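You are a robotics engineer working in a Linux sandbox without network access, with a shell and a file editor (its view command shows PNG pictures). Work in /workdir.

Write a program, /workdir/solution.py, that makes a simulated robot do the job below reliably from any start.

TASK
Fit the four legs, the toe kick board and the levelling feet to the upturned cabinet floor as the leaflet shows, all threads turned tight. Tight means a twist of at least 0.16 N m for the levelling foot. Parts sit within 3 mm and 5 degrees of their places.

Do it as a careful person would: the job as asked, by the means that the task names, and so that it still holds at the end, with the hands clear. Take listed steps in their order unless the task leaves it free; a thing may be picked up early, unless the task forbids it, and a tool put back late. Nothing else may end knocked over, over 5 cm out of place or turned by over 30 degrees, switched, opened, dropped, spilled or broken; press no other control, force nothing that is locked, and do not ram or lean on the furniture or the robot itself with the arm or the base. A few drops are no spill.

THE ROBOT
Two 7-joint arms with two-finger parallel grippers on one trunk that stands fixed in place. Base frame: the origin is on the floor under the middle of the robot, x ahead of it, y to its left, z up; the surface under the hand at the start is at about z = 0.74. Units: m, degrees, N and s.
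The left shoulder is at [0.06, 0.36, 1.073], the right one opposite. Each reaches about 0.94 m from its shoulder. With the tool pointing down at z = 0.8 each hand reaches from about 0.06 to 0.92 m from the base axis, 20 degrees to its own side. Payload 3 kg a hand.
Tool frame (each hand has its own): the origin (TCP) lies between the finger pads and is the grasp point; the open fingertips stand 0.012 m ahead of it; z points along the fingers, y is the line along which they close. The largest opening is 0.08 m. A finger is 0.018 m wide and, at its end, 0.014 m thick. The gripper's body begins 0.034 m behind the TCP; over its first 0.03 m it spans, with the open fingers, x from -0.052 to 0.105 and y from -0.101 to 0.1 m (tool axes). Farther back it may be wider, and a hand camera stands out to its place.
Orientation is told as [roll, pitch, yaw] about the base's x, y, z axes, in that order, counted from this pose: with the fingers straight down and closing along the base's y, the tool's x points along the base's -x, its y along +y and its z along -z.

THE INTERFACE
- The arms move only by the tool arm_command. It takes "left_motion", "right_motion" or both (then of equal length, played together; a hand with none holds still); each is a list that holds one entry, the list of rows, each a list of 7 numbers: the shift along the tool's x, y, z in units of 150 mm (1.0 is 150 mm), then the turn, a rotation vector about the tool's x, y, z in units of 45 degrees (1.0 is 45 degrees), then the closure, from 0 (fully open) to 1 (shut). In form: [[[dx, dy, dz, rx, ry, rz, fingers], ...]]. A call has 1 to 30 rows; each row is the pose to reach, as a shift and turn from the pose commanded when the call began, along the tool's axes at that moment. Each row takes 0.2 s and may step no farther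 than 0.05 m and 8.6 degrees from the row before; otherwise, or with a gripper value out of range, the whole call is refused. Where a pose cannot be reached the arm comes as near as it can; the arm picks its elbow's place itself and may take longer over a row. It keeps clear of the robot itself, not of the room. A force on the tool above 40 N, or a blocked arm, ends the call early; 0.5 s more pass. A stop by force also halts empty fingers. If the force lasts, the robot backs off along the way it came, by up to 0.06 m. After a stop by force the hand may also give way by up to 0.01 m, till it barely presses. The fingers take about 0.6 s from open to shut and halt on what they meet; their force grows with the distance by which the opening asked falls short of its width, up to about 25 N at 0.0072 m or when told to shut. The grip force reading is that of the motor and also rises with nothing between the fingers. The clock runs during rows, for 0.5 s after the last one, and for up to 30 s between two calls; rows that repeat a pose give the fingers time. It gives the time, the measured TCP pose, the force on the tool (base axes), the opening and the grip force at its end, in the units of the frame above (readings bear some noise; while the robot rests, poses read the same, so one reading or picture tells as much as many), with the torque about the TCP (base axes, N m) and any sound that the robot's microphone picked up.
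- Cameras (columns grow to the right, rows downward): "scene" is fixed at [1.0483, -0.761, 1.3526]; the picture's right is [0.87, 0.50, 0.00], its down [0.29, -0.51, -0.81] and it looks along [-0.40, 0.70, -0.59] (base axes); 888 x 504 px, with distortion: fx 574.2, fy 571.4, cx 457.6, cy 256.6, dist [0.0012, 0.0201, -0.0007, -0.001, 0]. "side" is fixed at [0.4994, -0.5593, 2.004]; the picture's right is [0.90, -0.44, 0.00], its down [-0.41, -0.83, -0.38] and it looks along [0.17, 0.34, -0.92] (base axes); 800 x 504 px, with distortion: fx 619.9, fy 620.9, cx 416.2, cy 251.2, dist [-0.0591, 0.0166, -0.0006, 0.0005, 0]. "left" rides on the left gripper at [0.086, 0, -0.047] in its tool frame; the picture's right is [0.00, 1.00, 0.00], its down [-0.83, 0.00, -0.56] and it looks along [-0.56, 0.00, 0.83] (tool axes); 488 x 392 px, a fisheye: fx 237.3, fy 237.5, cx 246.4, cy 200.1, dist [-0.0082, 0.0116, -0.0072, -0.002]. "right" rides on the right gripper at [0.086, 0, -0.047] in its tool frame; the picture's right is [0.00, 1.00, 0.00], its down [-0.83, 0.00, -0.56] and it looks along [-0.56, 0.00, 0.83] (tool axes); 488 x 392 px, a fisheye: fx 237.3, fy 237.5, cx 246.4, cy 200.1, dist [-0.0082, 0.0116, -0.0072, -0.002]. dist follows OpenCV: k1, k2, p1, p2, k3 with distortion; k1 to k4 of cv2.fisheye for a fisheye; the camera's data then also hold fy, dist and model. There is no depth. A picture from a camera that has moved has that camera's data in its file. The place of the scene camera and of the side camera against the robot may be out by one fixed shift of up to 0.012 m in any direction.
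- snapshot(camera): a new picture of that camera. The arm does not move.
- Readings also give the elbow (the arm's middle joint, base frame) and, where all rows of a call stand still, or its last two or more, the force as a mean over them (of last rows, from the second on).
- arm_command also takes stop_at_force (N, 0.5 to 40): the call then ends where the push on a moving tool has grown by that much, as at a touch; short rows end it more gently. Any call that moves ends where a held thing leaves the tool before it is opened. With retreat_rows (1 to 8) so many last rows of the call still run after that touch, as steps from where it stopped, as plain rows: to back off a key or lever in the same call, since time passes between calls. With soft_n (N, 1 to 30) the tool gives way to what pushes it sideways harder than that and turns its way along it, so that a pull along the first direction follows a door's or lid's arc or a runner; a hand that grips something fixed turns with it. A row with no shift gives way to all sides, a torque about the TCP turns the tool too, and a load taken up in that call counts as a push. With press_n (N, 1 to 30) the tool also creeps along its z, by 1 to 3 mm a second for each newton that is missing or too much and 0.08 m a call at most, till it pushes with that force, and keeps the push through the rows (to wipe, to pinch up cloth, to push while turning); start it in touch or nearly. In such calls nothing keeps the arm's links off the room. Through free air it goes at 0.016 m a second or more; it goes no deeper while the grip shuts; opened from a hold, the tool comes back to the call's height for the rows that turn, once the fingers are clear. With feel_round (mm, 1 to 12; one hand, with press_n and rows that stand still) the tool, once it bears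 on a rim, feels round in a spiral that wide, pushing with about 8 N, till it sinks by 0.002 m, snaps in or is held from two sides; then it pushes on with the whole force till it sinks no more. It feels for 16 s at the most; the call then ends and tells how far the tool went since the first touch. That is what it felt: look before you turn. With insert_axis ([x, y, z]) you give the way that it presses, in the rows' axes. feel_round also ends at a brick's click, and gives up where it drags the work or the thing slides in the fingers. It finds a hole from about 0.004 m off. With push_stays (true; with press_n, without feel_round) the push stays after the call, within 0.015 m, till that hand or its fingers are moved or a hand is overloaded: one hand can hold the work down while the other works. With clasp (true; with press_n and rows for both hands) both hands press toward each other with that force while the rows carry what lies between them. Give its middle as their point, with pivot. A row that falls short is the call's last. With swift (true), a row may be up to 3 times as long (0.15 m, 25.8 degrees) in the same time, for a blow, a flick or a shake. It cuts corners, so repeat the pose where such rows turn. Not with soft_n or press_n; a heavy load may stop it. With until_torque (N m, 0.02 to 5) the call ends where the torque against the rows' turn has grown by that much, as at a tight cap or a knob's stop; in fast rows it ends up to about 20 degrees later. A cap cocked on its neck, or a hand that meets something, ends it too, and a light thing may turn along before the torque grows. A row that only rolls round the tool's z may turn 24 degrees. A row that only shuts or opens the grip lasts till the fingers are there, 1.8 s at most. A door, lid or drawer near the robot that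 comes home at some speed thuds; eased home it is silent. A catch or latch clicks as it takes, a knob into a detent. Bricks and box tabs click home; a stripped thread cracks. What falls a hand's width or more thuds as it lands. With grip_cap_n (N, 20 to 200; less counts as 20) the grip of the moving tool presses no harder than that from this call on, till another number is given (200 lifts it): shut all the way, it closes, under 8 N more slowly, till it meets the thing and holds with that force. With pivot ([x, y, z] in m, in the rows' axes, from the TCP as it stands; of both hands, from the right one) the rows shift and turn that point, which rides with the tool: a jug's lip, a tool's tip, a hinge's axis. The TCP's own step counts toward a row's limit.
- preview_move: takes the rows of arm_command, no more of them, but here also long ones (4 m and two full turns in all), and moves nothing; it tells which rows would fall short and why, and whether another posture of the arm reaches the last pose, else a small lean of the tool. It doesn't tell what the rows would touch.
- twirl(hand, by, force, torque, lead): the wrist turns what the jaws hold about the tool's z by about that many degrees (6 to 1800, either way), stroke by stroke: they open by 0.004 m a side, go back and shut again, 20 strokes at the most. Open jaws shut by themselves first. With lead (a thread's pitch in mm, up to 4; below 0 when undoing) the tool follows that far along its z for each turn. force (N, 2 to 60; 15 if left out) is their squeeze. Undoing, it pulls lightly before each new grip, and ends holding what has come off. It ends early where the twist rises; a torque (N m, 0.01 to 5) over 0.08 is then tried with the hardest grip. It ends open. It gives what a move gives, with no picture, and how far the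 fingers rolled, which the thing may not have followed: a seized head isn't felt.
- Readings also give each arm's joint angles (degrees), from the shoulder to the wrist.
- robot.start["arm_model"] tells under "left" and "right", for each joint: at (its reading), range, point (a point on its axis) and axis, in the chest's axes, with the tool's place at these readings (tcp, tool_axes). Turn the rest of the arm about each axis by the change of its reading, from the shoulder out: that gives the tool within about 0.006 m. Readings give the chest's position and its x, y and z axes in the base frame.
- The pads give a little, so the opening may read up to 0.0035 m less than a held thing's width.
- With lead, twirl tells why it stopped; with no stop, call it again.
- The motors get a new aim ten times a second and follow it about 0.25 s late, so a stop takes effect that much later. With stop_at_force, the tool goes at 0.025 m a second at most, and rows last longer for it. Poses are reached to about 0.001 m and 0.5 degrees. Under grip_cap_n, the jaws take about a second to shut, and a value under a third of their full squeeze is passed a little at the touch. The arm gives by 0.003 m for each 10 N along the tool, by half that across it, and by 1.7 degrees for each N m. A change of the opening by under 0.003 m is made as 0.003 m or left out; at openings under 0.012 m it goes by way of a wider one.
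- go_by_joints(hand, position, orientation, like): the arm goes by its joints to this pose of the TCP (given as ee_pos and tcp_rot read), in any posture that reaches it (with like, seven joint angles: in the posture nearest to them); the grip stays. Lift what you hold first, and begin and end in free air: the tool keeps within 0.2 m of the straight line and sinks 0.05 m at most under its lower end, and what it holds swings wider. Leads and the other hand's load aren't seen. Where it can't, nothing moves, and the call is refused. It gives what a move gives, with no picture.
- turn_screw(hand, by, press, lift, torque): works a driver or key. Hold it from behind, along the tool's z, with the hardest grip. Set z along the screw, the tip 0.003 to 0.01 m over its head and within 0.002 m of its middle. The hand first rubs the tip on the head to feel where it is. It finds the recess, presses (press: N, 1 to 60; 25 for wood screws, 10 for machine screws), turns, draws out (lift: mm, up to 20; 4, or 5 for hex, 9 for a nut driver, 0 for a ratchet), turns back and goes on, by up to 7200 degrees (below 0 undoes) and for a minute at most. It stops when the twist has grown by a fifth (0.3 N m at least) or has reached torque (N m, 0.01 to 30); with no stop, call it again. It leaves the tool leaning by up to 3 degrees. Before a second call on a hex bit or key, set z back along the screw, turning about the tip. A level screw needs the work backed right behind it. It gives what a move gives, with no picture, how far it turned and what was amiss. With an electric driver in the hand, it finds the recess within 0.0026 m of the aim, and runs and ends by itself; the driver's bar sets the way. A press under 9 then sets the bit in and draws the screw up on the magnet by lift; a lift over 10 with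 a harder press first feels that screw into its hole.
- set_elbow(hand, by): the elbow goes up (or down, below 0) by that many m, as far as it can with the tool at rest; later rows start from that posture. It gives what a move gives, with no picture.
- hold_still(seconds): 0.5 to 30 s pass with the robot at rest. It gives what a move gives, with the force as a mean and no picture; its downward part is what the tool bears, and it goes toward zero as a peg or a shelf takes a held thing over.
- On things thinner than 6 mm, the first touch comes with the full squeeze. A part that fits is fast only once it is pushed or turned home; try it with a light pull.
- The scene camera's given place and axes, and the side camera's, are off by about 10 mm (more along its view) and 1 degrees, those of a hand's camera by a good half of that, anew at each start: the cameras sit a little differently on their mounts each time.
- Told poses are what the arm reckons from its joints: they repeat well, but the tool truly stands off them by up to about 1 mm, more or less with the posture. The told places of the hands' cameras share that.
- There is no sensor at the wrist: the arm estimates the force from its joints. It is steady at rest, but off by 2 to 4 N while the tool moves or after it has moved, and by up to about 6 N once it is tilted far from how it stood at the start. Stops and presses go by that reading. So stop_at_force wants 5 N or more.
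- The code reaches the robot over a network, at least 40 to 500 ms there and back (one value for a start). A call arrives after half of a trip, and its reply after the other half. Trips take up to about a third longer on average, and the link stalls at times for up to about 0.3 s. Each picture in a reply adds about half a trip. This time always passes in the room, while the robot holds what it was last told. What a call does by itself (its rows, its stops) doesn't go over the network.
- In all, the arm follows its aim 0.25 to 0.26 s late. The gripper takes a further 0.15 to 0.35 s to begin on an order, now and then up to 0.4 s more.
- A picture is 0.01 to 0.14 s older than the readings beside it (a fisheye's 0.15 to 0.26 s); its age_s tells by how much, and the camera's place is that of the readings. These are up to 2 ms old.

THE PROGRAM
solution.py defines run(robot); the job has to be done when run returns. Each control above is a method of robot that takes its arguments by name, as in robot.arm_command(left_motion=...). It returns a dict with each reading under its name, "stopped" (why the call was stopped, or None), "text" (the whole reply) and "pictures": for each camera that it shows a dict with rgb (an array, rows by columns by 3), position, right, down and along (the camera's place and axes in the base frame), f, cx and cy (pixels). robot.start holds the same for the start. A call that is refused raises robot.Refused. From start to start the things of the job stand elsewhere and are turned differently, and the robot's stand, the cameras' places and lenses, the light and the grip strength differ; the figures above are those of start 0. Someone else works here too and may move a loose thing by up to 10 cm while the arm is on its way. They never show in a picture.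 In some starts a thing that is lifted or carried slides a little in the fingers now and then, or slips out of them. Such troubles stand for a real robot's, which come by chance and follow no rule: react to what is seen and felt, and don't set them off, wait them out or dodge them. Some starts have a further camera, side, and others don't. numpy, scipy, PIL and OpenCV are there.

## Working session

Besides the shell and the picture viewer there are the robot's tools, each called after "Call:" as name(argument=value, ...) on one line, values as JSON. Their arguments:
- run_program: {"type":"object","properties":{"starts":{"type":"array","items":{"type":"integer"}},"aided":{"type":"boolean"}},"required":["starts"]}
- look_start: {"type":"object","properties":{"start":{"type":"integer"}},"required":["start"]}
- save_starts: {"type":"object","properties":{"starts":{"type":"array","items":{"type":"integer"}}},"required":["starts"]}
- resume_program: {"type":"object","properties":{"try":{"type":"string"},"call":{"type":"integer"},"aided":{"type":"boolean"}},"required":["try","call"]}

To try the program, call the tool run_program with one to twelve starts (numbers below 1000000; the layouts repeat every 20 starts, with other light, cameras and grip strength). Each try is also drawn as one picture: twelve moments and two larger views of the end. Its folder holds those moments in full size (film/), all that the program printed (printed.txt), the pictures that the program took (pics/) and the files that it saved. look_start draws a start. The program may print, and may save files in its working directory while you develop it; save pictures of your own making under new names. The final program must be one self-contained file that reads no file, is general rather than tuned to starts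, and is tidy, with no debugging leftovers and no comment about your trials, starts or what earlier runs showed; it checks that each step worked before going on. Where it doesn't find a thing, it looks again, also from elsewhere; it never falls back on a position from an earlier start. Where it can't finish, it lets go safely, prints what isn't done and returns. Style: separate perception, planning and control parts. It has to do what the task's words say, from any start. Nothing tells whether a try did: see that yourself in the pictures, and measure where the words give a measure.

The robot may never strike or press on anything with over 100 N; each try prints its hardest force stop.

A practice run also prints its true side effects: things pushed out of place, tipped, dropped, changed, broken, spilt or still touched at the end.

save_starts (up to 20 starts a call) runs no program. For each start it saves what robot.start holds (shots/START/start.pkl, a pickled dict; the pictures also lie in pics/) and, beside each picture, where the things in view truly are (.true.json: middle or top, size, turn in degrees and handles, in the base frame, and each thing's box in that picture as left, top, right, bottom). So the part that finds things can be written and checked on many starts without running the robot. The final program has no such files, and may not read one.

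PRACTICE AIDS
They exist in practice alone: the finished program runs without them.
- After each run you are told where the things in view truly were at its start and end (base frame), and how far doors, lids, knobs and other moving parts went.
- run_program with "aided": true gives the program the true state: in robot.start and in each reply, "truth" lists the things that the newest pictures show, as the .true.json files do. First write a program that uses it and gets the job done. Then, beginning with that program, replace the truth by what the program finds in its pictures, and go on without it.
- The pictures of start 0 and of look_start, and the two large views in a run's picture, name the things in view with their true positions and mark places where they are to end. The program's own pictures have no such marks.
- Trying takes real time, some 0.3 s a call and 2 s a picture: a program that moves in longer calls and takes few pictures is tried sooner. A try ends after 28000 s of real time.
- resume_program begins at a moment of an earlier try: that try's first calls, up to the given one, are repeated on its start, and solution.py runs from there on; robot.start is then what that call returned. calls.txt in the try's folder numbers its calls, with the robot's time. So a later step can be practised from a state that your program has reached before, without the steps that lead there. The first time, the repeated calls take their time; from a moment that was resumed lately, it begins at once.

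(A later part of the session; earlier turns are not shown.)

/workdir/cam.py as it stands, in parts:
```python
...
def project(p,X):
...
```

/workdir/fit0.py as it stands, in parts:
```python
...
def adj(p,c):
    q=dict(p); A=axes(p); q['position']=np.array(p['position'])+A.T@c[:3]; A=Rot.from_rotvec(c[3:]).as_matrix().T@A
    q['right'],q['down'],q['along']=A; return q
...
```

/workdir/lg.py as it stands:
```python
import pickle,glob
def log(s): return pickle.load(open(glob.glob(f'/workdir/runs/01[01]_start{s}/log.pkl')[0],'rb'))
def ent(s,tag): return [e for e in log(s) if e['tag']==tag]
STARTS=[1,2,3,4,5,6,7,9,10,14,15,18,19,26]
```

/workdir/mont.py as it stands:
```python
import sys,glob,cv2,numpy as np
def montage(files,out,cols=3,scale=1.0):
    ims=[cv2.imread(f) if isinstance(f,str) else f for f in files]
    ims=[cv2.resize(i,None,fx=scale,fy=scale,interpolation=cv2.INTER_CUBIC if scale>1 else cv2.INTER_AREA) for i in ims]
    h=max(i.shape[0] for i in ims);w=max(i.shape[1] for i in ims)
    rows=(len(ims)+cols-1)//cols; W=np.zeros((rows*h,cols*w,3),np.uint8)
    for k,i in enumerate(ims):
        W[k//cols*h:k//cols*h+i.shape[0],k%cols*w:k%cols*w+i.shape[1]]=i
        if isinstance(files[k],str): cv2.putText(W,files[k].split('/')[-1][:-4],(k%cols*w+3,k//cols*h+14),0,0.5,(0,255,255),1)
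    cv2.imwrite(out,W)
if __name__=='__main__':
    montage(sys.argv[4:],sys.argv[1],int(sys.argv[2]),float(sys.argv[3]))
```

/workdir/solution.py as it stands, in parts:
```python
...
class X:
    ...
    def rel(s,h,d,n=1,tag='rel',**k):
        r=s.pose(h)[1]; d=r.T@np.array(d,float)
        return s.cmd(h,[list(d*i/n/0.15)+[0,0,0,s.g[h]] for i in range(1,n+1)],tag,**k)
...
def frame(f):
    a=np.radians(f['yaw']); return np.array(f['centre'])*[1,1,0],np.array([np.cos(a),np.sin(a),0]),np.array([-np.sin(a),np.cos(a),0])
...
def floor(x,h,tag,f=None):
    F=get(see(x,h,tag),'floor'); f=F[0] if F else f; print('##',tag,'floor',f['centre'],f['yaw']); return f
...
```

View /workdir/pics/m.png

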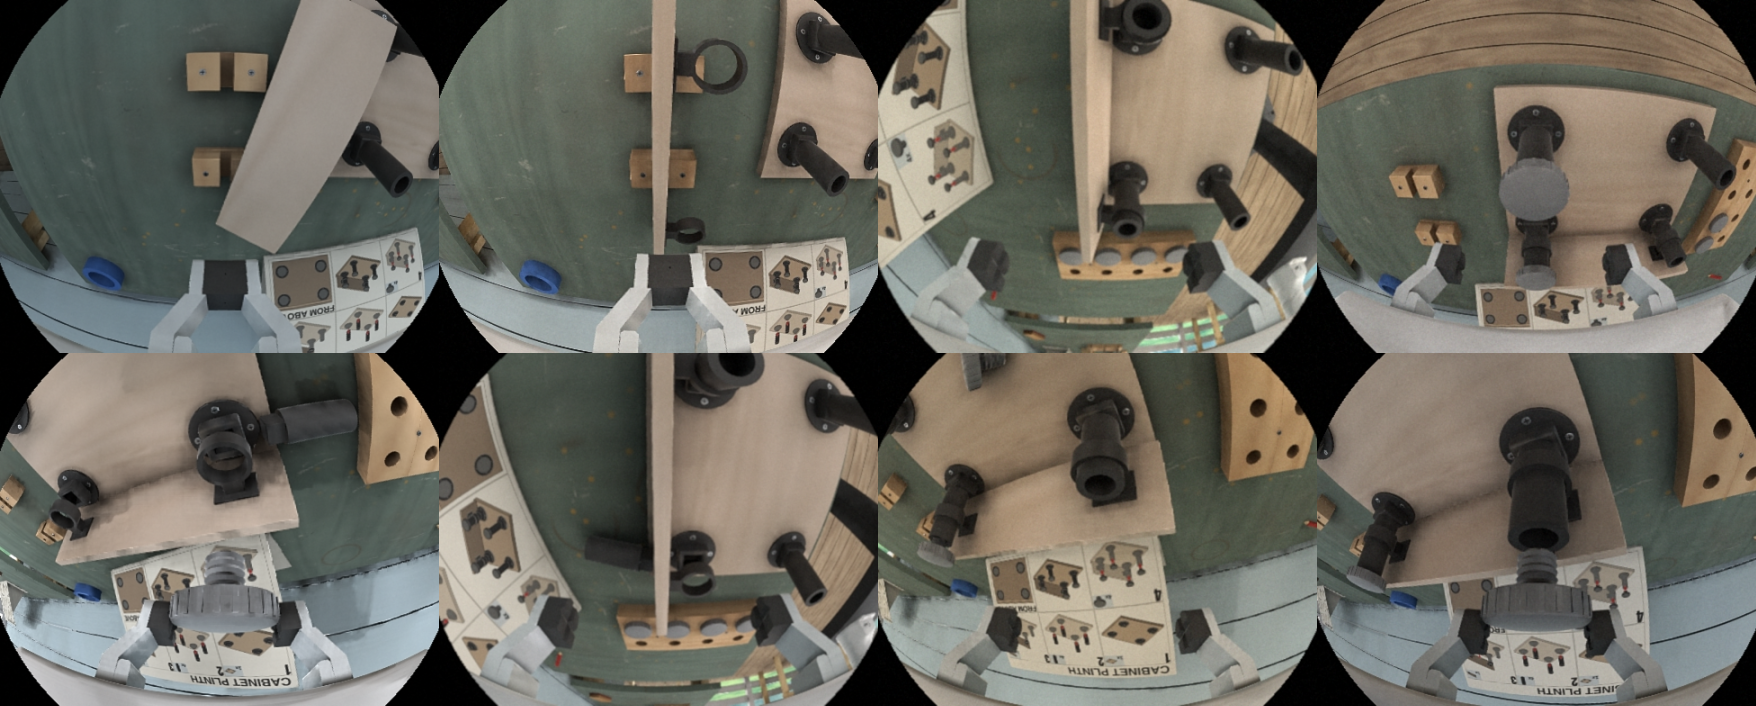

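```bash
cd /workdir
cat > col.py <<'EOF'
from cam import *; from lg import *
np.set_printoptions(precision=2,suppress=True,linewidth=170)
def c(p,X):
    u=np.round(project(p,X)).astype(int); 
    if not(4<u[0]<484 and 4<u[1]<270): return np.full(3,np.nan)
    return np.log(p['rgb'][u[1]-2:u[1]+3,u[0]-2:u[0]+3].reshape(-1,3).mean(0)+4)
def f(v): return np.array([v.mean(),v[0]-v[2],v[1]-(v[0]+v[2])/2])
ims=[]
for s in STARTS:
  for tag,i in (('cal',0),('rack',0)):
    e=ent(s,tag)[i]; p=e['pic']; F=[t for t in e['truth'] if 'floor' in t['name']][0]['centre']
    t=np.nanmedian([c(p,[x,y+(0.5 if tag=='rack' else -0.2),.74]) for x in(.56,.58,.6) for y in (-.3,-.22,-.2)],0)
    if tag=='cal': print(s,'R table',f(t),'wood',f(c(p,[F[0],F[1],.758])-t),end=' ')
    else: print('| L',f(t),'wood',f(c(p,[F[0],F[1]+.08,.758])-t),'foot',f(c(p,[.655,.065,.783])-t),'rack',f(c(p,[.63,.11,.77])-t),'leg',f(c(p,[.78,.135,.81])-t)); ims.append(p['rgb'][::2,::2,::-1].copy())
import mont; mont.montage(ims,'pics/m.png',7)
EOF
python3 col.py
```

```text
1 R table [4.47 0.01 0.1 ] wood [ 0.43  0.24 -0.09] | L [4.59 0.07 0.09] wood [ 0.24  0.26 -0.1 ] foot [ 0.04 -0.02 -0.1 ] rack [ 0.32  0.46 -0.07] leg [nan nan nan]
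2 R table [ 4.33 -0.1   0.08] wood [ 0.42  0.23 -0.09] | L [ 4.52 -0.13  0.09] wood [ 0.24  0.25 -0.09] foot [ 0.08 -0.01 -0.09] rack [ 0.34  0.47 -0.07] leg [nan nan nan]
3 R table [ 4.34 -0.02  0.12] wood [ 0.47  0.24 -0.09] | L [ 4.48 -0.02  0.12] wood [ 0.28  0.25 -0.09] foot [ 0.12 -0.02 -0.1 ] rack [ 0.38  0.47 -0.07] leg [nan nan nan]
4 R table [ 4.69 -0.04  0.1 ] wood [ 0.37  0.25 -0.08] | L [4.63 0.1  0.11] wood [ 0.38  0.25 -0.09] foot [ 0.09 -0.02 -0.1 ] rack [ 0.36  0.46 -0.06] leg [nan nan nan]
5 R table [ 4.44 -0.06  0.11] wood [ 0.38  0.25 -0.09] | L [ 4.56 -0.06  0.11] wood [ 0.36  0.26 -0.09] foot [ 0.11 -0.01 -0.1 ] rack [ 0.35  0.48 -0.06] leg [nan nan nan]
6 R table [ 4.64 -0.03  0.09] wood [ 0.41  0.24 -0.08] | L [ 4.7  -0.04  0.09] wood [ 0.39  0.24 -0.09] foot [ 0.13 -0.   -0.1 ] rack [ 0.36  0.46 -0.06] leg [nan nan nan]
7 R table [4.6  0.13 0.09] wood [ 0.39  0.17 -0.08] | L [4.49 0.12 0.1 ] wood [ 0.31  0.22 -0.09] foot [ 0.06 -0.02 -0.1 ] rack [ 0.32  0.47 -0.05] leg [nan nan nan]
9 R table [4.61 0.09 0.12] wood [ 0.41  0.22 -0.09] | L [4.56 0.09 0.12] wood [ 0.32  0.25 -0.09] foot [ 0.12 -0.   -0.11] rack [ 0.37  0.47 -0.07] leg [nan nan nan]
10 R table [4.36 0.17 0.11] wood [ 0.43  0.24 -0.09] | L [4.58 0.07 0.13] wood [ 0.36  0.26 -0.09] foot [ 0.05 -0.01 -0.1 ] rack [ 0.32  0.48 -0.06] leg [nan nan nan]
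14 R table [ 4.46 -0.11  0.09] wood [ 0.43  0.24 -0.08] | L [ 4.54 -0.04  0.08] wood [ 0.39  0.24 -0.08] foot [ 0.11 -0.02 -0.09] rack [ 0.37  0.46 -0.06] leg [nan nan nan]
15 R table [ 4.63 -0.09  0.1 ] wood [ 0.4   0.23 -0.1 ] | L [ 4.74 -0.08  0.1 ] wood [ 0.2   0.25 -0.09] foot [ 0.07  0.   -0.1 ] rack [ 0.24  0.48 -0.07] leg [nan nan nan]
18 R table [4.58 0.03 0.11] wood [ 0.41  0.22 -0.1 ] | L [ 4.6  -0.03  0.1 ] wood [ 0.4   0.26 -0.09] foot [ 0.12  0.01 -0.1 ] rack [ 0.36  0.47 -0.07] leg [nan nan nan]
19 R table [4.31 0.04 0.1 ] wood [ 0.44  0.2  -0.09] | L [ 4.57 -0.06  0.1 ] wood [ 0.38  0.27 -0.09] foot [ 0.11 -0.   -0.09] rack [ 0.37  0.47 -0.05] leg [nan nan nan]
26 R table [4.62 0.02 0.1 ] wood [ 0.42  0.24 -0.09] | L [ 4.47 -0.1   0.09] wood [ 0.32  0.27 -0.08] foot [ 0.09  0.   -0.1 ] rack [ 0.35  0.47 -0.06] leg [nan nan nan]
```

View /workdir/pics/m.png

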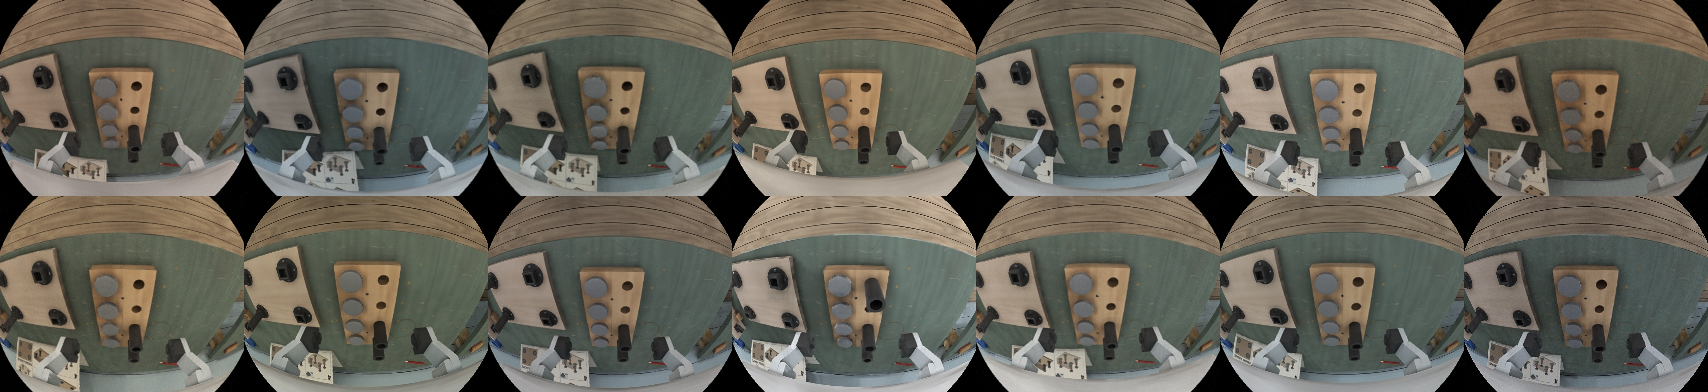

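```bash
cd /workdir; mkdir -p src
cat > src/p1_model.py <<'EOF'
"""Fits four legs, the toe kick board and four levelling feet to an upturned cabinet floor.

The file has five parts: the shapes of the things, perception (hand cameras), planning (grasps
and paths), control (the arms) and the job itself.  Units are metres, degrees and newtons; a
pose is a 4 x 4 matrix in the base frame.
"""
import itertools
from collections import namedtuple

import cv2
import numpy as np
from scipy.ndimage import map_coordinates
from scipy.spatial.transform import Rotation

# =============================================================================================
# Geometry and the shapes of the things
# =============================================================================================

X, Y, Z = np.eye(3)


def unit(v):
    return v / np.maximum(np.linalg.norm(v, axis=-1, keepdims=True), 1e-12)


def wrap(degrees, period=360.0):
    return (degrees + period / 2) % period - period / 2


def angle_between(a, b):
    return np.degrees(np.arccos(np.clip(np.sum(unit(a) * unit(b), axis=-1), -1, 1)))


def turn(axis, degrees):
    """The pose that turns about an axis through the origin."""
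    pose = np.eye(4)
    pose[:3, :3] = Rotation.from_rotvec(np.radians(degrees) * unit(np.asarray(axis, float))).as_matrix()
    return pose


def shift(*vector):
    pose = np.eye(4)
    pose[:3, 3] = np.ravel(vector)
    return pose


def upright(position, yaw=0.0):
    return shift(position) @ turn(Z, yaw)


def yaw_of(pose):
    return np.degrees(np.arctan2(pose[1, 0] - pose[0, 1], pose[0, 0] + pose[1, 1]))


def tilt_of(pose):
    return angle_between(pose[:3, 2], Z)


def transform(pose, points):
    return np.asarray(points) @ pose[:3, :3].T + pose[:3, 3]


def invert(pose):
    inverse = np.eye(4)
    inverse[:3, :3] = pose[:3, :3].T
    inverse[:3, 3] = -pose[:3, :3].T @ pose[:3, 3]
    return inverse


def distance(a, b):
    return np.linalg.norm(a[:3, 3] - b[:3, 3])


def rotation_between(a, b):
    """The turn from pose a to pose b, as a rotation vector in degrees along a's axes."""
    return Rotation.from_matrix(a[:3, :3].T @ b[:3, :3]).as_rotvec(degrees=True)


# A solid is a box or an upright cylinder in its thing's frame.
Solid = namedtuple("Solid", "round centre half colour")


def box(colour, x, y, z):
    low, high = np.sort([x, y, z], axis=1).T
    return Solid(False, (low + high) / 2, (high - low) / 2, colour)


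def cylinder(colour, radius, z, at=(0.0, 0.0)):
    return Solid(True, np.array([*at, np.mean(z)]), np.array([radius, radius, (z[1] - z[0]) / 2]), colour)


def span(middle, width):
    return middle - width / 2, middle + width / 2


TABLE_Z = 0.74
FLOOR_THICKNESS, SOCKET_HEIGHT, SOCKET_WIDTH = 0.018, 0.022, 0.037
SOCKETS = [(0.105, 0.075), (0.105, -0.075), (-0.105, 0.075), (-0.105, -0.075)]
LEG_RADIUS, LEG_HEIGHT, SPIGOT_LENGTH = 0.017, 0.073, 0.017
FOOT_RADIUS, FOOT_THICKNESS, STUD_LENGTH = 0.025, 0.013, 0.024
THREAD_LENGTH, THREAD_PITCH_MM = 0.012, 4
BOARD_LENGTH, BOARD_THICKNESS, BOARD_HEIGHT = 0.304, 0.012, 0.092
RING_OFFSET, RING_RADIUS, RING_Z = 0.040, 0.022, (-0.006, 0.010)
RACK_HEIGHT, HOLDER_SEAT = 0.030, 0.008
HOLES = {"leg": [(x, 0.035) for x in (-0.105, -0.035, 0.035, 0.105)],
         "foot": [(x, -0.035) for x in (-0.105, -0.035, 0.035, 0.105)]}

# Origins: the floor's and the rack's at the middle of the top face, a leg's at its shoulder,
# a foot's under its disc, the board's in the middle of its plate, the holder's on the table.
SHAPES = {
    "floor": [box("wood", span(0, 0.304), span(0, 0.26), (-FLOOR_THICKNESS, 0))] + [
        solid for x, y in SOCKETS for solid in (
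            cylinder("black", 0.034, (0, 0.004), (x, y)),
            box("black", span(x, SOCKET_WIDTH), span(y, SOCKET_WIDTH), (0, SOCKET_HEIGHT)),
            box("hollow", span(x, 0.022), span(y, 0.022), span(SOCKET_HEIGHT, 0.0002)))],
    "rack": [box("oak", span(0, 0.29), span(0, 0.13), (-RACK_HEIGHT, 0))] + [
        cylinder("hole", 0.0145, span(0, 0.0002), at) for at in HOLES["leg"] + HOLES["foot"]],
    "holder": [box("oak", span(x, 0.03), (0.007 * side, 0.037 * side), (0, 0.03))
               for x in (-0.055, 0.055) for side in (-1, 1)],
    "leg": [cylinder("black", LEG_RADIUS, (0, LEG_HEIGHT)),
            box("black", span(0, 0.02), span(0, 0.02), (-SPIGOT_LENGTH, 0)),
            cylinder("hollow", 0.011, span(LEG_HEIGHT, 0.0002))],
    "foot": [cylinder("grey", FOOT_RADIUS, (0, FOOT_THICKNESS)),
             cylinder("grey", 0.009, (-STUD_LENGTH, 0))],
    "board": [box("wood", span(0, BOARD_LENGTH), span(0, BOARD_THICKNESS), span(0, BOARD_HEIGHT))] + [
        solid for x in (-0.105, 0.105) for solid in (
            cylinder("black", RING_RADIUS, RING_Z, (x, -RING_OFFSET)),
            box("black", span(x, 0.02), (-0.021, -0.006), RING_Z),
            box("black", span(x, 0.04), (-0.009, -0.006), span(np.mean(RING_Z), 0.036)))],
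}


def gripper_solids(opening):
    """The gripper's body and fingers in the tool frame."""
    solids = [box("gripper", (-0.033, 0.033), (-0.102, 0.102), (-0.11, -0.034))]
    for side in (-1, 1):
        inner = opening / 2
        solids += [box("gripper", span(0, 0.02), (side * inner, side * (inner + 0.015)), (-0.012, 0.012)),
                   box("gripper", span(0, 0.024), (side * (inner + 0.003), side * (inner + 0.027)),
                       (-0.036, -0.008))]
    return solids


class Thing:
    """A rigid thing and the pose that it is believed to have."""

    def __init__(self, kind, pose, solids=None):
        self.kind, self.pose, self.solids = kind, pose, solids or SHAPES[kind]

    def at(self, pose):
        return Thing(self.kind, pose, self.solids)


def signed_distance(solid, points):
    """The distance from points, given in its thing's frame, to a solid; below 0 inside."""
    local = points - solid.centre
    if solid.round:
        gap = np.stack([np.hypot(local[..., 0], local[..., 1]) - solid.half[0],
                        np.abs(local[..., 2]) - solid.half[2]], axis=-1)
    else:
        gap = np.abs(local) - solid.half
    return np.linalg.norm(np.maximum(gap, 0), axis=-1) + np.minimum(gap.max(axis=-1), 0)


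def surface_points(solids, spacing):
    """Points spread over the surfaces of some solids."""
    points = []
    for solid in solids:
        steps = [np.linspace(-1, 1, max(2, int(np.ceil(2 * h / spacing)) + 1)) for h in solid.half]
        grid = np.array(list(itertools.product(*steps)))
        grid = grid[np.abs(grid).max(axis=1) == 1]
        if solid.round:
            grid[:, :2] = unit(grid[:, :2]) * np.abs(grid[:, :2]).max(axis=1, keepdims=True)
        points.append(solid.centre + grid * solid.half)
    return np.vstack(points)


EOF
cat > src/p2_perception.py <<'EOF'
# =============================================================================================
# Perception
# =============================================================================================

# Colours against the table top's, as logarithms: brightness, red over blue, green over both.
# Each has its usual value and the range of its brightness from shade to gloss.
Colour = namedtuple("Colour", "usual darkest brightest")
COLOURS = {
    "table": Colour((0.0, 0.0, 0.0), -0.7, 0.3),
    "wood": Colour((0.35, 0.24, -0.09), -0.3, 0.7),
    "oak": Colour((0.3, 0.47, -0.065), -0.5, 0.6),
    "grey": Colour((0.0, -0.01, -0.10), -0.4, 0.35),
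    "black": Colour((-0.75, 0.02, -0.10), -2.0, -0.45),
    "hollow": Colour((-1.3, 0.02, -0.10), -3.0, -0.6),
    "hole": Colour((-0.9, 0.4, -0.07), -2.5, -0.4),
    "gripper": Colour((0.7, 0.0, -0.10), 0.5, 1.2),
}
COLOUR_NAMES = list(COLOURS)
USUAL_COLOURS = np.array([colour.usual for colour in COLOURS.values()])
COLOUR_AXES = np.array([[1 / 3, 1 / 3, 1 / 3], [1, 0, -1], [-0.5, 1, -0.5]])
COLOUR_WEIGHTS = np.array([1.0, 1.6, 3.5])
TABLE, GRIPPER = COLOUR_NAMES.index("table"), COLOUR_NAMES.index("gripper")


class HandCamera:
    """A fisheye camera on a gripper, with the correction found for the way it sits."""

    def __init__(self, picture):
        self.focal = np.array([picture["f"], picture["fy"]])
        self.centre = np.array([picture["cx"], picture["cy"]])
        self.distortion = np.asarray(picture["dist"], float)
        self.correction = np.eye(4)
        rows, columns = picture["rgb"].shape[:2]
        self.pixel_rays = self._rays(np.dstack(np.meshgrid(np.arange(columns), np.arange(rows))))
        rim = cv2.blur(picture["rgb"].max(axis=2), (5, 5)) <= 6
        rim &= angle_between(self.pixel_rays, Z) > 45
        self.field = cv2.erode(np.uint8(~rim), np.ones((13, 13), np.uint8), borderValue=0) > 0

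    def _bend(self, angle):
        return angle * np.polyval([*self.distortion[::-1], 1], angle ** 2)

    def _rays(self, pixels):
        flat = (pixels - self.centre) / self.focal
        angles = np.linspace(0, 1.35, 200)
        angle = np.interp(np.linalg.norm(flat, axis=-1), self._bend(angles), angles)[..., None]
        return np.concatenate([unit(flat) * np.sin(angle), np.cos(angle)], axis=-1)

    def project(self, points):
        angle = np.arctan2(np.linalg.norm(points[..., :2], axis=-1), points[..., 2])
        bent = self._bend(np.minimum(angle, 1.35))[..., None]
        return unit(points[..., :2]) * bent * self.focal + self.centre


class View:
    """One picture of a hand camera, its colours set against the table top's."""

    def __init__(self, camera, picture, tool, opening):
        self.camera = camera
        self.gripper = Thing("gripper", tool, gripper_solids(opening))
        self.told_pose = shift(picture["position"])
        self.told_pose[:3, :3] = Rotation.from_matrix(
            np.column_stack([picture["right"], picture["down"], picture["along"]])).as_matrix()
        rgb = picture["rgb"].astype(np.float32) + 4
        smooth = np.log(cv2.GaussianBlur(rgb, (0, 0), 1.2))
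        table = self._table_colour(smooth)
        self.tones = (smooth - table) @ COLOUR_AXES.T
        self.levels = cv2.GaussianBlur(rgb, (0, 0), 0.7) / np.exp(table)

    def _table_colour(self, log_rgb):
        """The table top is the greenest of the large surfaces under the camera."""
        downward = self.camera.pixel_rays @ self.told_pose[2, :3] < -0.45
        pixels = log_rgb[self.camera.field & downward]
        green = pixels @ COLOUR_AXES[2]
        return np.median(pixels[green > np.percentile(green, 95) - 0.04], axis=0)

    @property
    def pose(self):
        return self.told_pose @ self.camera.correction

    def project(self, points):
        return self.camera.project(transform(invert(self.pose), points))

    def sample(self, image, pixels):
        """An image's values at these pixels; 0 outside the camera's field."""
        rows, columns = image.shape[:2]
        u = np.clip(np.rint(pixels[..., 0]).astype(int), 0, columns - 1)
        v = np.clip(np.rint(pixels[..., 1]).astype(int), 0, rows - 1)
        return image[v, u] * self.camera.field[v, u]

    def likeness(self, name):
        """For each pixel, from 0 to 1, how well it has this colour."""
        usual, darkest, brightest = COLOURS[name]
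        light = self.tones[..., 0]
        off = np.maximum(np.maximum(darkest - light, light - brightest), 0) / 0.12
        grain = 1 + np.maximum(-light - 0.4, 0) * 1.5
        hue = (self.tones[..., 1:] - usual[1:]) / (0.09, 0.04) / grain[..., None]
        return np.exp(-0.5 * (off ** 2 + np.sum(hue ** 2, axis=-1)))

    def expected_colours(self, things):
        """For each pixel, the colour that it would have if the things were as believed."""
        rays = self.camera.pixel_rays[::2, ::2]
        colours, _ = cast(things + [self.gripper], self.pose[:3, 3], rays.reshape(-1, 3) @ self.pose[:3, :3].T)
        colours = colours.reshape(rays.shape[:2]).repeat(2, axis=0).repeat(2, axis=1)
        return colours[:self.tones.shape[0], :self.tones.shape[1]]


# ---- What a camera would see

def entry_depths(solid, origin, rays):
    """How far along each ray a solid is entered (all in its thing's frame); inf for a miss."""
    start = origin - solid.centre
    rays = np.where(np.abs(rays) < 1e-9, 1e-9, rays)
    a, b = (-solid.half - start) / rays, (solid.half - start) / rays
    near, far = np.minimum(a, b).max(axis=1), np.maximum(a, b).min(axis=1)
    if solid.round:
        square = np.sum(rays[:, :2] ** 2, axis=1)
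        middle = -(rays[:, :2] @ start[:2]) / square
        chord = middle ** 2 - (start[:2] @ start[:2] - solid.half[0] ** 2) / square
        root = np.sqrt(np.maximum(chord, 0))
        near = np.maximum(near, middle - root)
        far = np.where(chord > 0, np.minimum(far, middle + root), -np.inf)
    return np.where((near < far) & (near > 0), near, np.inf)


def cast(things, origin, rays):
    """The colour that each ray meets first, and the index of the thing (-1: the table)."""
    depth = np.full(len(rays), np.inf)
    colours, owners = np.full(len(rays), TABLE), np.full(len(rays), -1)
    for index, thing in enumerate(things):
        start, local = transform(invert(thing.pose), origin), rays @ thing.pose[:3, :3]
        for solid in thing.solids:
            offset = solid.centre - start
            near = np.flatnonzero(offset @ offset - (local @ offset) ** 2 <= solid.half @ solid.half)
            if len(near):
                entry = entry_depths(solid, start, local[near])
                first = entry < depth[near]
                depth[near[first]] = entry[first]
                colours[near[first]], owners[near[first]] = COLOUR_NAMES.index(solid.colour), index
    return colours, owners


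def outline(solid, eye, spacing):
    """Points of a solid's outline as seen from an eye, with tangents and outward directions."""
    eye = eye - solid.centre
    pieces = []

    def line(middle, axis, outward):
        count = max(2, int(2 * solid.half[axis] / spacing))
        along = np.eye(3)[axis]
        steps = ((np.arange(count) + 0.5) / count * 2 - 1) * solid.half[axis]
        pieces.append((middle + np.outer(steps, along), np.tile(along, (count, 1)), np.tile(outward, (count, 1))))

    if solid.round:
        radius = solid.half[0]
        angles = np.linspace(0, 2 * np.pi, max(12, int(2 * np.pi * radius / spacing)), endpoint=False)
        normals = np.column_stack([np.cos(angles), np.sin(angles), 0 * angles])
        for end in (-1, 1):
            rim = normals[(normals @ eye > radius) != (end * eye[2] > solid.half[2])]
            pieces.append((rim * radius + end * solid.half[2] * Z, rim[:, [1, 0, 2]] * (-1, 1, 0), rim + end * Z))
        reach = np.hypot(eye[0], eye[1])
        if reach > radius and solid.half[2] > 0.001:
            for side in (-1, 1):
                angle = np.arctan2(eye[1], eye[0]) + side * np.arccos(radius / reach)
                normal = np.array([np.cos(angle), np.sin(angle), 0])
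                line(normal * radius, 2, normal)
    else:
        for axis, one, other in itertools.product(range(3), (-1, 1), (-1, 1)):
            i, j = (axis + 1) % 3, (axis + 2) % 3
            if solid.half[axis] > 0.001 and (one * eye[i] > solid.half[i]) != (other * eye[j] > solid.half[j]):
                outward = np.eye(3)[i] * one + np.eye(3)[j] * other
                line(outward * solid.half, axis, outward)
    if not pieces:
        return np.zeros((3, 0, 3))
    points, tangents, outwards = (np.vstack(part) for part in zip(*pieces))
    return np.array([points + solid.centre, tangents, outwards])


Edges = namedtuple("Edges", "points pixels normals inside outside")


def visible_edges(view, thing, scene):
    """The points of a thing's outline that should show in a view as a step in colour."""
    eye = view.pose[:3, 3]
    local_eye = transform(invert(thing.pose), eye)
    outlines = [outline(solid, local_eye, 0.018 * np.linalg.norm(local_eye - solid.centre))
                for solid in thing.solids]
    own = np.concatenate([np.full(part.shape[1], COLOUR_NAMES.index(solid.colour))
                          for solid, part in zip(thing.solids, outlines)])
    points, tangents, outwards = np.concatenate(outlines, axis=1) @ thing.pose[:3, :3].T
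    points = points + thing.pose[:3, 3]
    rays = unit(points - eye)
    across = unit(np.cross(rays, tangents))
    across *= np.sign(np.sum(across * outwards, axis=1, keepdims=True))
    things = [thing] + [other for other in scene if other is not thing] + [view.gripper]
    probes = [rays + step * across for step in (-0.005, 0.006, 0.016)]
    colours, owners = cast(things, eye, unit(np.vstack(probes)))
    inside, outside, beyond = colours.reshape(3, -1)
    pixels = view.project(points)
    keep = ((owners[:len(points)] == 0) & (inside == own) & (outside != inside) & (outside == beyond)
            & (outside != GRIPPER) & view.sample(view.camera.field, pixels))
    along = unit(view.project(points + 1e-4 * tangents) - pixels)
    normals = along[:, ::-1] * (1, -1)
    normals *= np.sign(np.sum(normals * (view.project(points + 1e-4 * across) - pixels), axis=1, keepdims=True))
    return Edges(points[keep], pixels[keep], normals[keep], inside[keep], outside[keep])


def measure_edges(view, edges, window):
    """How many pixels outward of each expected edge the real one lies, and whether it shows."""
    steps = np.arange(-window - 1.5, window + 1.6, 0.5)
    pixels = edges.pixels[:, None] + steps[:, None] * edges.normals[:, None]
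    profile = np.stack([map_coordinates(view.levels[..., c], [pixels[..., 1], pixels[..., 0]], order=1,
                                        mode="nearest") for c in range(3)], axis=-1)
    levels = np.exp(USUAL_COLOURS @ np.linalg.inv(COLOUR_AXES).T)
    middle = (levels[edges.inside] + levels[edges.outside]) / 2
    metric = COLOUR_AXES * COLOUR_WEIGHTS[:, None]
    step = (levels[edges.outside] - levels[edges.inside]) / middle @ metric.T
    profile = np.einsum("nsc,nc->ns", profile / middle[:, None] @ metric.T, step)
    slope = (profile[:, 4:] - profile[:, :-4]) / np.sum(step ** 2, axis=1, keepdims=True)
    steps = steps[2:-2]
    peaks = (slope[:, 1:-1] >= slope[:, :-2]) & (slope[:, 1:-1] > slope[:, 2:])
    merit = np.minimum(slope[:, 1:-1], 0.8) * np.exp(-0.4 * (steps[1:-1] / window) ** 2) * peaks
    best, rows = merit.argmax(axis=1) + 1, np.arange(len(slope))
    before, peak, after = (slope[rows, best + k] for k in (-1, 0, 1))
    offset = steps[best] + 0.25 * (after - before) / np.maximum(2 * peak - before - after, 1e-6)
    return offset, peaks[rows, best - 1] & (peak > 0.15)


# ---- Fitting poses to outlines

def slide(direction, metres):
    """A freedom of a pose, as a twist as large as it is likely to be: a shift ..."""
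    return np.concatenate([np.asarray(direction) * metres, np.zeros(3)])


def swing(axis, point, degrees):
    """... or a turn about an axis through a point."""
    spin = np.asarray(axis) * np.radians(degrees)
    return np.concatenate([np.cross(point, spin), spin])


def freedoms(pose, metres, degrees):
    """Shifts along and turns about a pose's own axes, each as large as given."""
    axes = pose[:3, :3].T
    return ([slide(axis, size) for axis, size in zip(axes, metres) if size]
            + [swing(axis, pose[:3, 3], size) for axis, size in zip(axes, degrees) if size])


def on_table(thing, metres=0.01, degrees=4.0):
    return freedoms(thing.pose, (metres, metres, 0), (0, 0, degrees))


def moved(pose, twists, amounts):
    """A pose after so much of each twist."""
    twist = amounts @ np.asarray(twists)
    position = pose[:3, 3]
    result = turn(twist[3:], np.degrees(np.linalg.norm(twist[3:]))) @ pose
    result[:3, 3] = position + twist[:3] + np.cross(twist[3:], position)
    return result


def edge_motion(view, edges, twists):
    """By how many pixels each edge moves outward for each twist."""
    twists = np.asarray(twists)
    velocity = twists[None, :, :3] + np.cross(twists[None, :, 3:], edges.points[:, None])
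    motion = view.project(edges.points[:, None] + 0.01 * velocity) - edges.pixels[:, None]
    return np.einsum("nkc,nc->nk", motion, edges.normals) / 0.01


def fit(views, scene, free, windows=(8, 5, 3, 2, 2), camera=None):
    """Moves the free things ({thing: twists}) till their outlines lie on the edges in the views.

    If a camera is given, the way it sits on its hand is fitted too.  Returns for each free thing
    the share of its expected edges that were found in place.
    """
    mount = freedoms(np.eye(4), [0.004] * 3, [0.5] * 3) if camera else []
    ends = np.cumsum([len(mount)] + [len(twists) for twists in free.values()])
    slots = {thing: slice(*ends[k:k + 2]) for k, thing in enumerate(free)}
    priors, amounts = {thing: thing.pose for thing in free}, np.zeros(ends[-1])
    for window in windows:
        slopes, offsets, hits = [np.zeros((0, len(amounts)))], [np.zeros(0)], {thing: [] for thing in free}
        for view, thing in itertools.product(views, free):
            edges = visible_edges(view, thing, scene)
            if not len(edges.points):
                continue
            offset, shown = measure_edges(view, edges, window)
            slope = np.zeros((len(offset), len(amounts)))
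            slope[:, slots[thing]] = edge_motion(view, edges, free[thing])
            if camera:
                slope[:, :6] = -edge_motion(view, edges, freedoms(view.pose, [0.004] * 3, [0.5] * 3))
            slopes.append(slope[shown])
            offsets.append(offset[shown])
            hits[thing].extend(shown & (np.abs(offset) < 1.3))
        slope, offset, change = np.vstack(slopes), np.concatenate(offsets), np.zeros(len(amounts))
        for scale in np.geomspace(window, 0.25 * window, 5):
            weights = 1 / (1 + ((offset - slope @ change) / scale) ** 2) ** 2 / (0.5 * window) ** 2
            change = np.linalg.solve(slope.T * weights @ slope + np.eye(len(amounts)),
                                     slope.T * weights @ offset - amounts)
        amounts += change
        for thing, twists in free.items():
            thing.pose = moved(priors[thing], twists, amounts[slots[thing]])
        if camera:
            camera.correction = moved(np.eye(4), mount, amounts[:6])
    return {thing: sum(found) / (len(found) + 3) for thing, found in hits.items()}


EOF
cat > dev.py <<'EOF'
import glob,numpy as np,cv2,time
for f in sorted(glob.glob('/workdir/src/p*.py')): exec(compile(open(f).read(),f,'exec'))
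import mont
from lg import *
np.set_printoptions(precision=2,suppress=True,linewidth=170)
def P4(p,R): T=shift(p); T[:3,:3]=R; return T
def mkview(cams,e):
    if e['h'] not in cams: cams[e['h']]=HandCamera(e['pic'])
    v=View(cams[e['h']],e['pic'],P4(e['p'],e['R']),e['w']); v.rgb=e['pic']['rgb']; return v
def from_truth(T):
    out=[]
    for t in T:
        n=t['name']; c=np.array(t['centre']); P=upright(c,t['yaw'])
        if t['tilt']>20: continue
        if 'floor' in n: out.append(Thing('floor',P@shift(0,0,-.002)))
        if 'leg' in n: out.append(Thing('leg',P@shift(0,0,-.028)))
        if 'foot' in n: out.append(Thing('foot',P@shift(0,0,.0053)))
        if 'board' in n: out.append(Thing('board',P@shift(0,.028,0)))
    return out+[Thing('rack',upright([.76,.1,.77])),Thing('holder',upright([.76,-.5,.74]))]
def draw(v,scene,things=None,s=2,grip=False):
    im=cv2.resize((255*(v.rgb/255.)**.7).astype('uint8'),None,fx=s,fy=s,interpolation=cv2.INTER_CUBIC)[...,::-1].copy()
    for t in things or scene:
        e=visible_edges(v,t,scene)
        if not len(e.points): continue
        o,k=measure_edges(v,e,2)
        for u,g in zip(e.pixels,k&(abs(o)<1.3)): cv2.circle(im,tuple(int(x) for x in ((u+.5)*s-.5)*4),3,(0,255,255) if g else (0,0,255),-1,cv2.LINE_AA,2)
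    if grip:
        for so in v.gripper.solids:
            P=outline(so,transform(invert(v.gripper.pose),v.pose[:3,3]),.002)[0]
            for u in v.project(transform(v.gripper.pose,P)): cv2.circle(im,tuple(int(x) for x in u*s),1,(255,0,0),-1)
    return im
EOF
cat > t1.py <<'EOF'
from dev import *
import pickle
CAL={}
for s in STARTS:
    L=log(s); cams={}; out=f'{s:2d}'
    for h in('right','left'):
        E=[e for e in L if e['h']==h and e['tag'] in('cal','predrag','rack')]
        V=[mkview(cams,e) for e in E]; scene=from_truth(E[0]['truth']); fl=[t for t in scene if t.kind=='floor'][0]; p0=fl.pose
        t=time.time(); q=fit(V,scene,{fl:on_table(fl)},(14,10,6,4,3,2,2),cams[h])
        out+=f" {h[0]} q{q[fl]:.2f} d{(fl.pose-p0)[:2,3]*1e3} {yaw_of(fl.pose)-yaw_of(p0):.1f} cam{cams[h].correction[:3,3]*1e3}{rotation_between(np.eye(4),cams[h].correction)} {time.time()-t:.1f}s"
    CAL[s]={h:c.correction for h,c in cams.items()}; print(out)
    if s==3:
        ims=[]
        for tag in('rack','leg1 hover','board look','foot2 hover'):
            e=ent(s,tag)[0]; ims.append(draw(mkview(cams,e),from_truth(e['truth']),grip=True))
        mont.montage(ims,'pics/m.png',2,0.9)
pickle.dump(CAL,open('cal.pkl','wb'))
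EOF
python3 t1.py
```

```text
 1 r q0.98 d[0.5  0.72] 0.6 cam[ 1.28  4.29 -2.36][-0.24  0.13 -0.29] 0.2s l q0.97 d[-0.88 -2.32] 0.1 cam[  2.88   2.08 -10.14][-0.57  0.29  0.51] 0.2s
 2 r q0.98 d[-1.12  0.4 ] 0.6 cam[-3.12 -1.51  1.56][-0.89 -0.21 -0.13] 0.3s l q0.98 d[ 0.79 -0.05] -0.1 cam[ 1.3   1.29 -4.18][ 0.26 -0.19  0.21] 0.2s
 3 r q0.97 d[-0.66  2.04] 0.7 cam[-1.6  -5.65  3.11][ 0.21 -0.15 -0.16] 0.3s l q0.97 d[1.08 0.67] -0.0 cam[ 0.72  1.93 -1.75][-0.39  0.07 -0.58] 0.2s
 4 r q0.98 d[ 0.06 -0.97] 0.1 cam[ 1.78  4.01 -6.29][ 0.11  0.14 -0.27] 0.2s l q0.98 d[-0.8  -0.83] -0.2 cam[ 10.34   4.81 -13.95][0.52 0.08 0.22] 0.2s
 5 r q0.98 d[1.38 0.46] -0.0 cam[2.68 1.55 5.16][ 0.14  0.31 -0.09] 0.3s l q0.98 d[-0.29 -0.76] 0.5 cam[-1.8   7.85  1.47][-0.32 -0.83 -0.15] 0.2s
 6 r q0.96 d[-1.05 -0.79] 0.5 cam[ 0.17 -0.7  -0.71][-0.27  0.36 -0.36] 0.2s l q0.97 d[-0.93  0.69] 0.2 cam[ 1.88 -2.25 -1.65][ 0.02 -0.33 -0.07] 0.2s
 7 r q0.97 d[ 0.9  -0.98] 0.4 cam[  3.66  -3.57 -14.72][-0.64 -0.12  0.24] 0.2s l q0.97 d[ 0.29 -2.28] -0.3 cam[ 2.67 -2.76  1.9 ][ 0.36  0.45 -0.02] 0.2s
 9 r q0.98 d[ 0.03 -1.07] -0.0 cam[ 1.71  6.67 11.51][-0.34  0.39 -0.45] 0.2s l q0.98 d[-1.13 -2.12] 0.0 cam[-0.73 -3.04  0.03][ 0.01  0.56 -0.65] 0.2s
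10 r q0.95 d[-0.24 -1.84] -0.0 cam[-5.63  1.84  4.81][-0.42  0.13  0.29] 0.2s l q0.98 d[-0.51 -0.6 ] -0.6 cam[2.05 8.1  2.03][-0.06 -0.22 -0.17] 0.2s
14 r q0.97 d[ 1.02 -0.97] 0.5 cam[-1.23 -0.48  9.17][-0.35 -0.08 -0.54] 0.2s l q0.97 d[-0.21 -0.52] 0.4 cam[-0.03 -4.62 -8.42][ 0.04  0.07 -0.41] 0.2s
15 r q0.96 d[-0.23  1.25] 0.1 cam[-0.17  2.63  7.3 ][ 0.23  0.32 -0.03] 0.2s l q0.98 d[ 0.02 -0.21] -0.2 cam[-0.54  0.49 -4.04][ 0.15 -0.32 -0.41] 0.2s
18 r q0.97 d[1.51 0.68] -0.3 cam[-1.36  6.21 11.66][0.28 0.08 0.18] 0.2s l q0.98 d[ 1.53 -0.54] -0.6 cam[ 0.98  3.81 -5.98][-0.24  0.7   0.46] 0.2s
19 r q0.97 d[0.58 1.91] -0.5 cam[-3.04 -2.61 -7.63][0.13 0.38 0.17] 0.2s l q0.99 d[0.91 0.02] 0.1 cam[ 2.65  4.92 -4.31][ 0.02 -0.04 -0.03] 0.2s
26 r q0.97 d[1.22 1.06] 0.4 cam[-3.83  2.29  7.79][ 0.18  0.5  -0.25] 0.2s l q0.99 d[-0.07 -0.06] 0.2 cam[ 2.79  1.56 -4.47][ 0.46  0.42 -0.23] 0.2s
```

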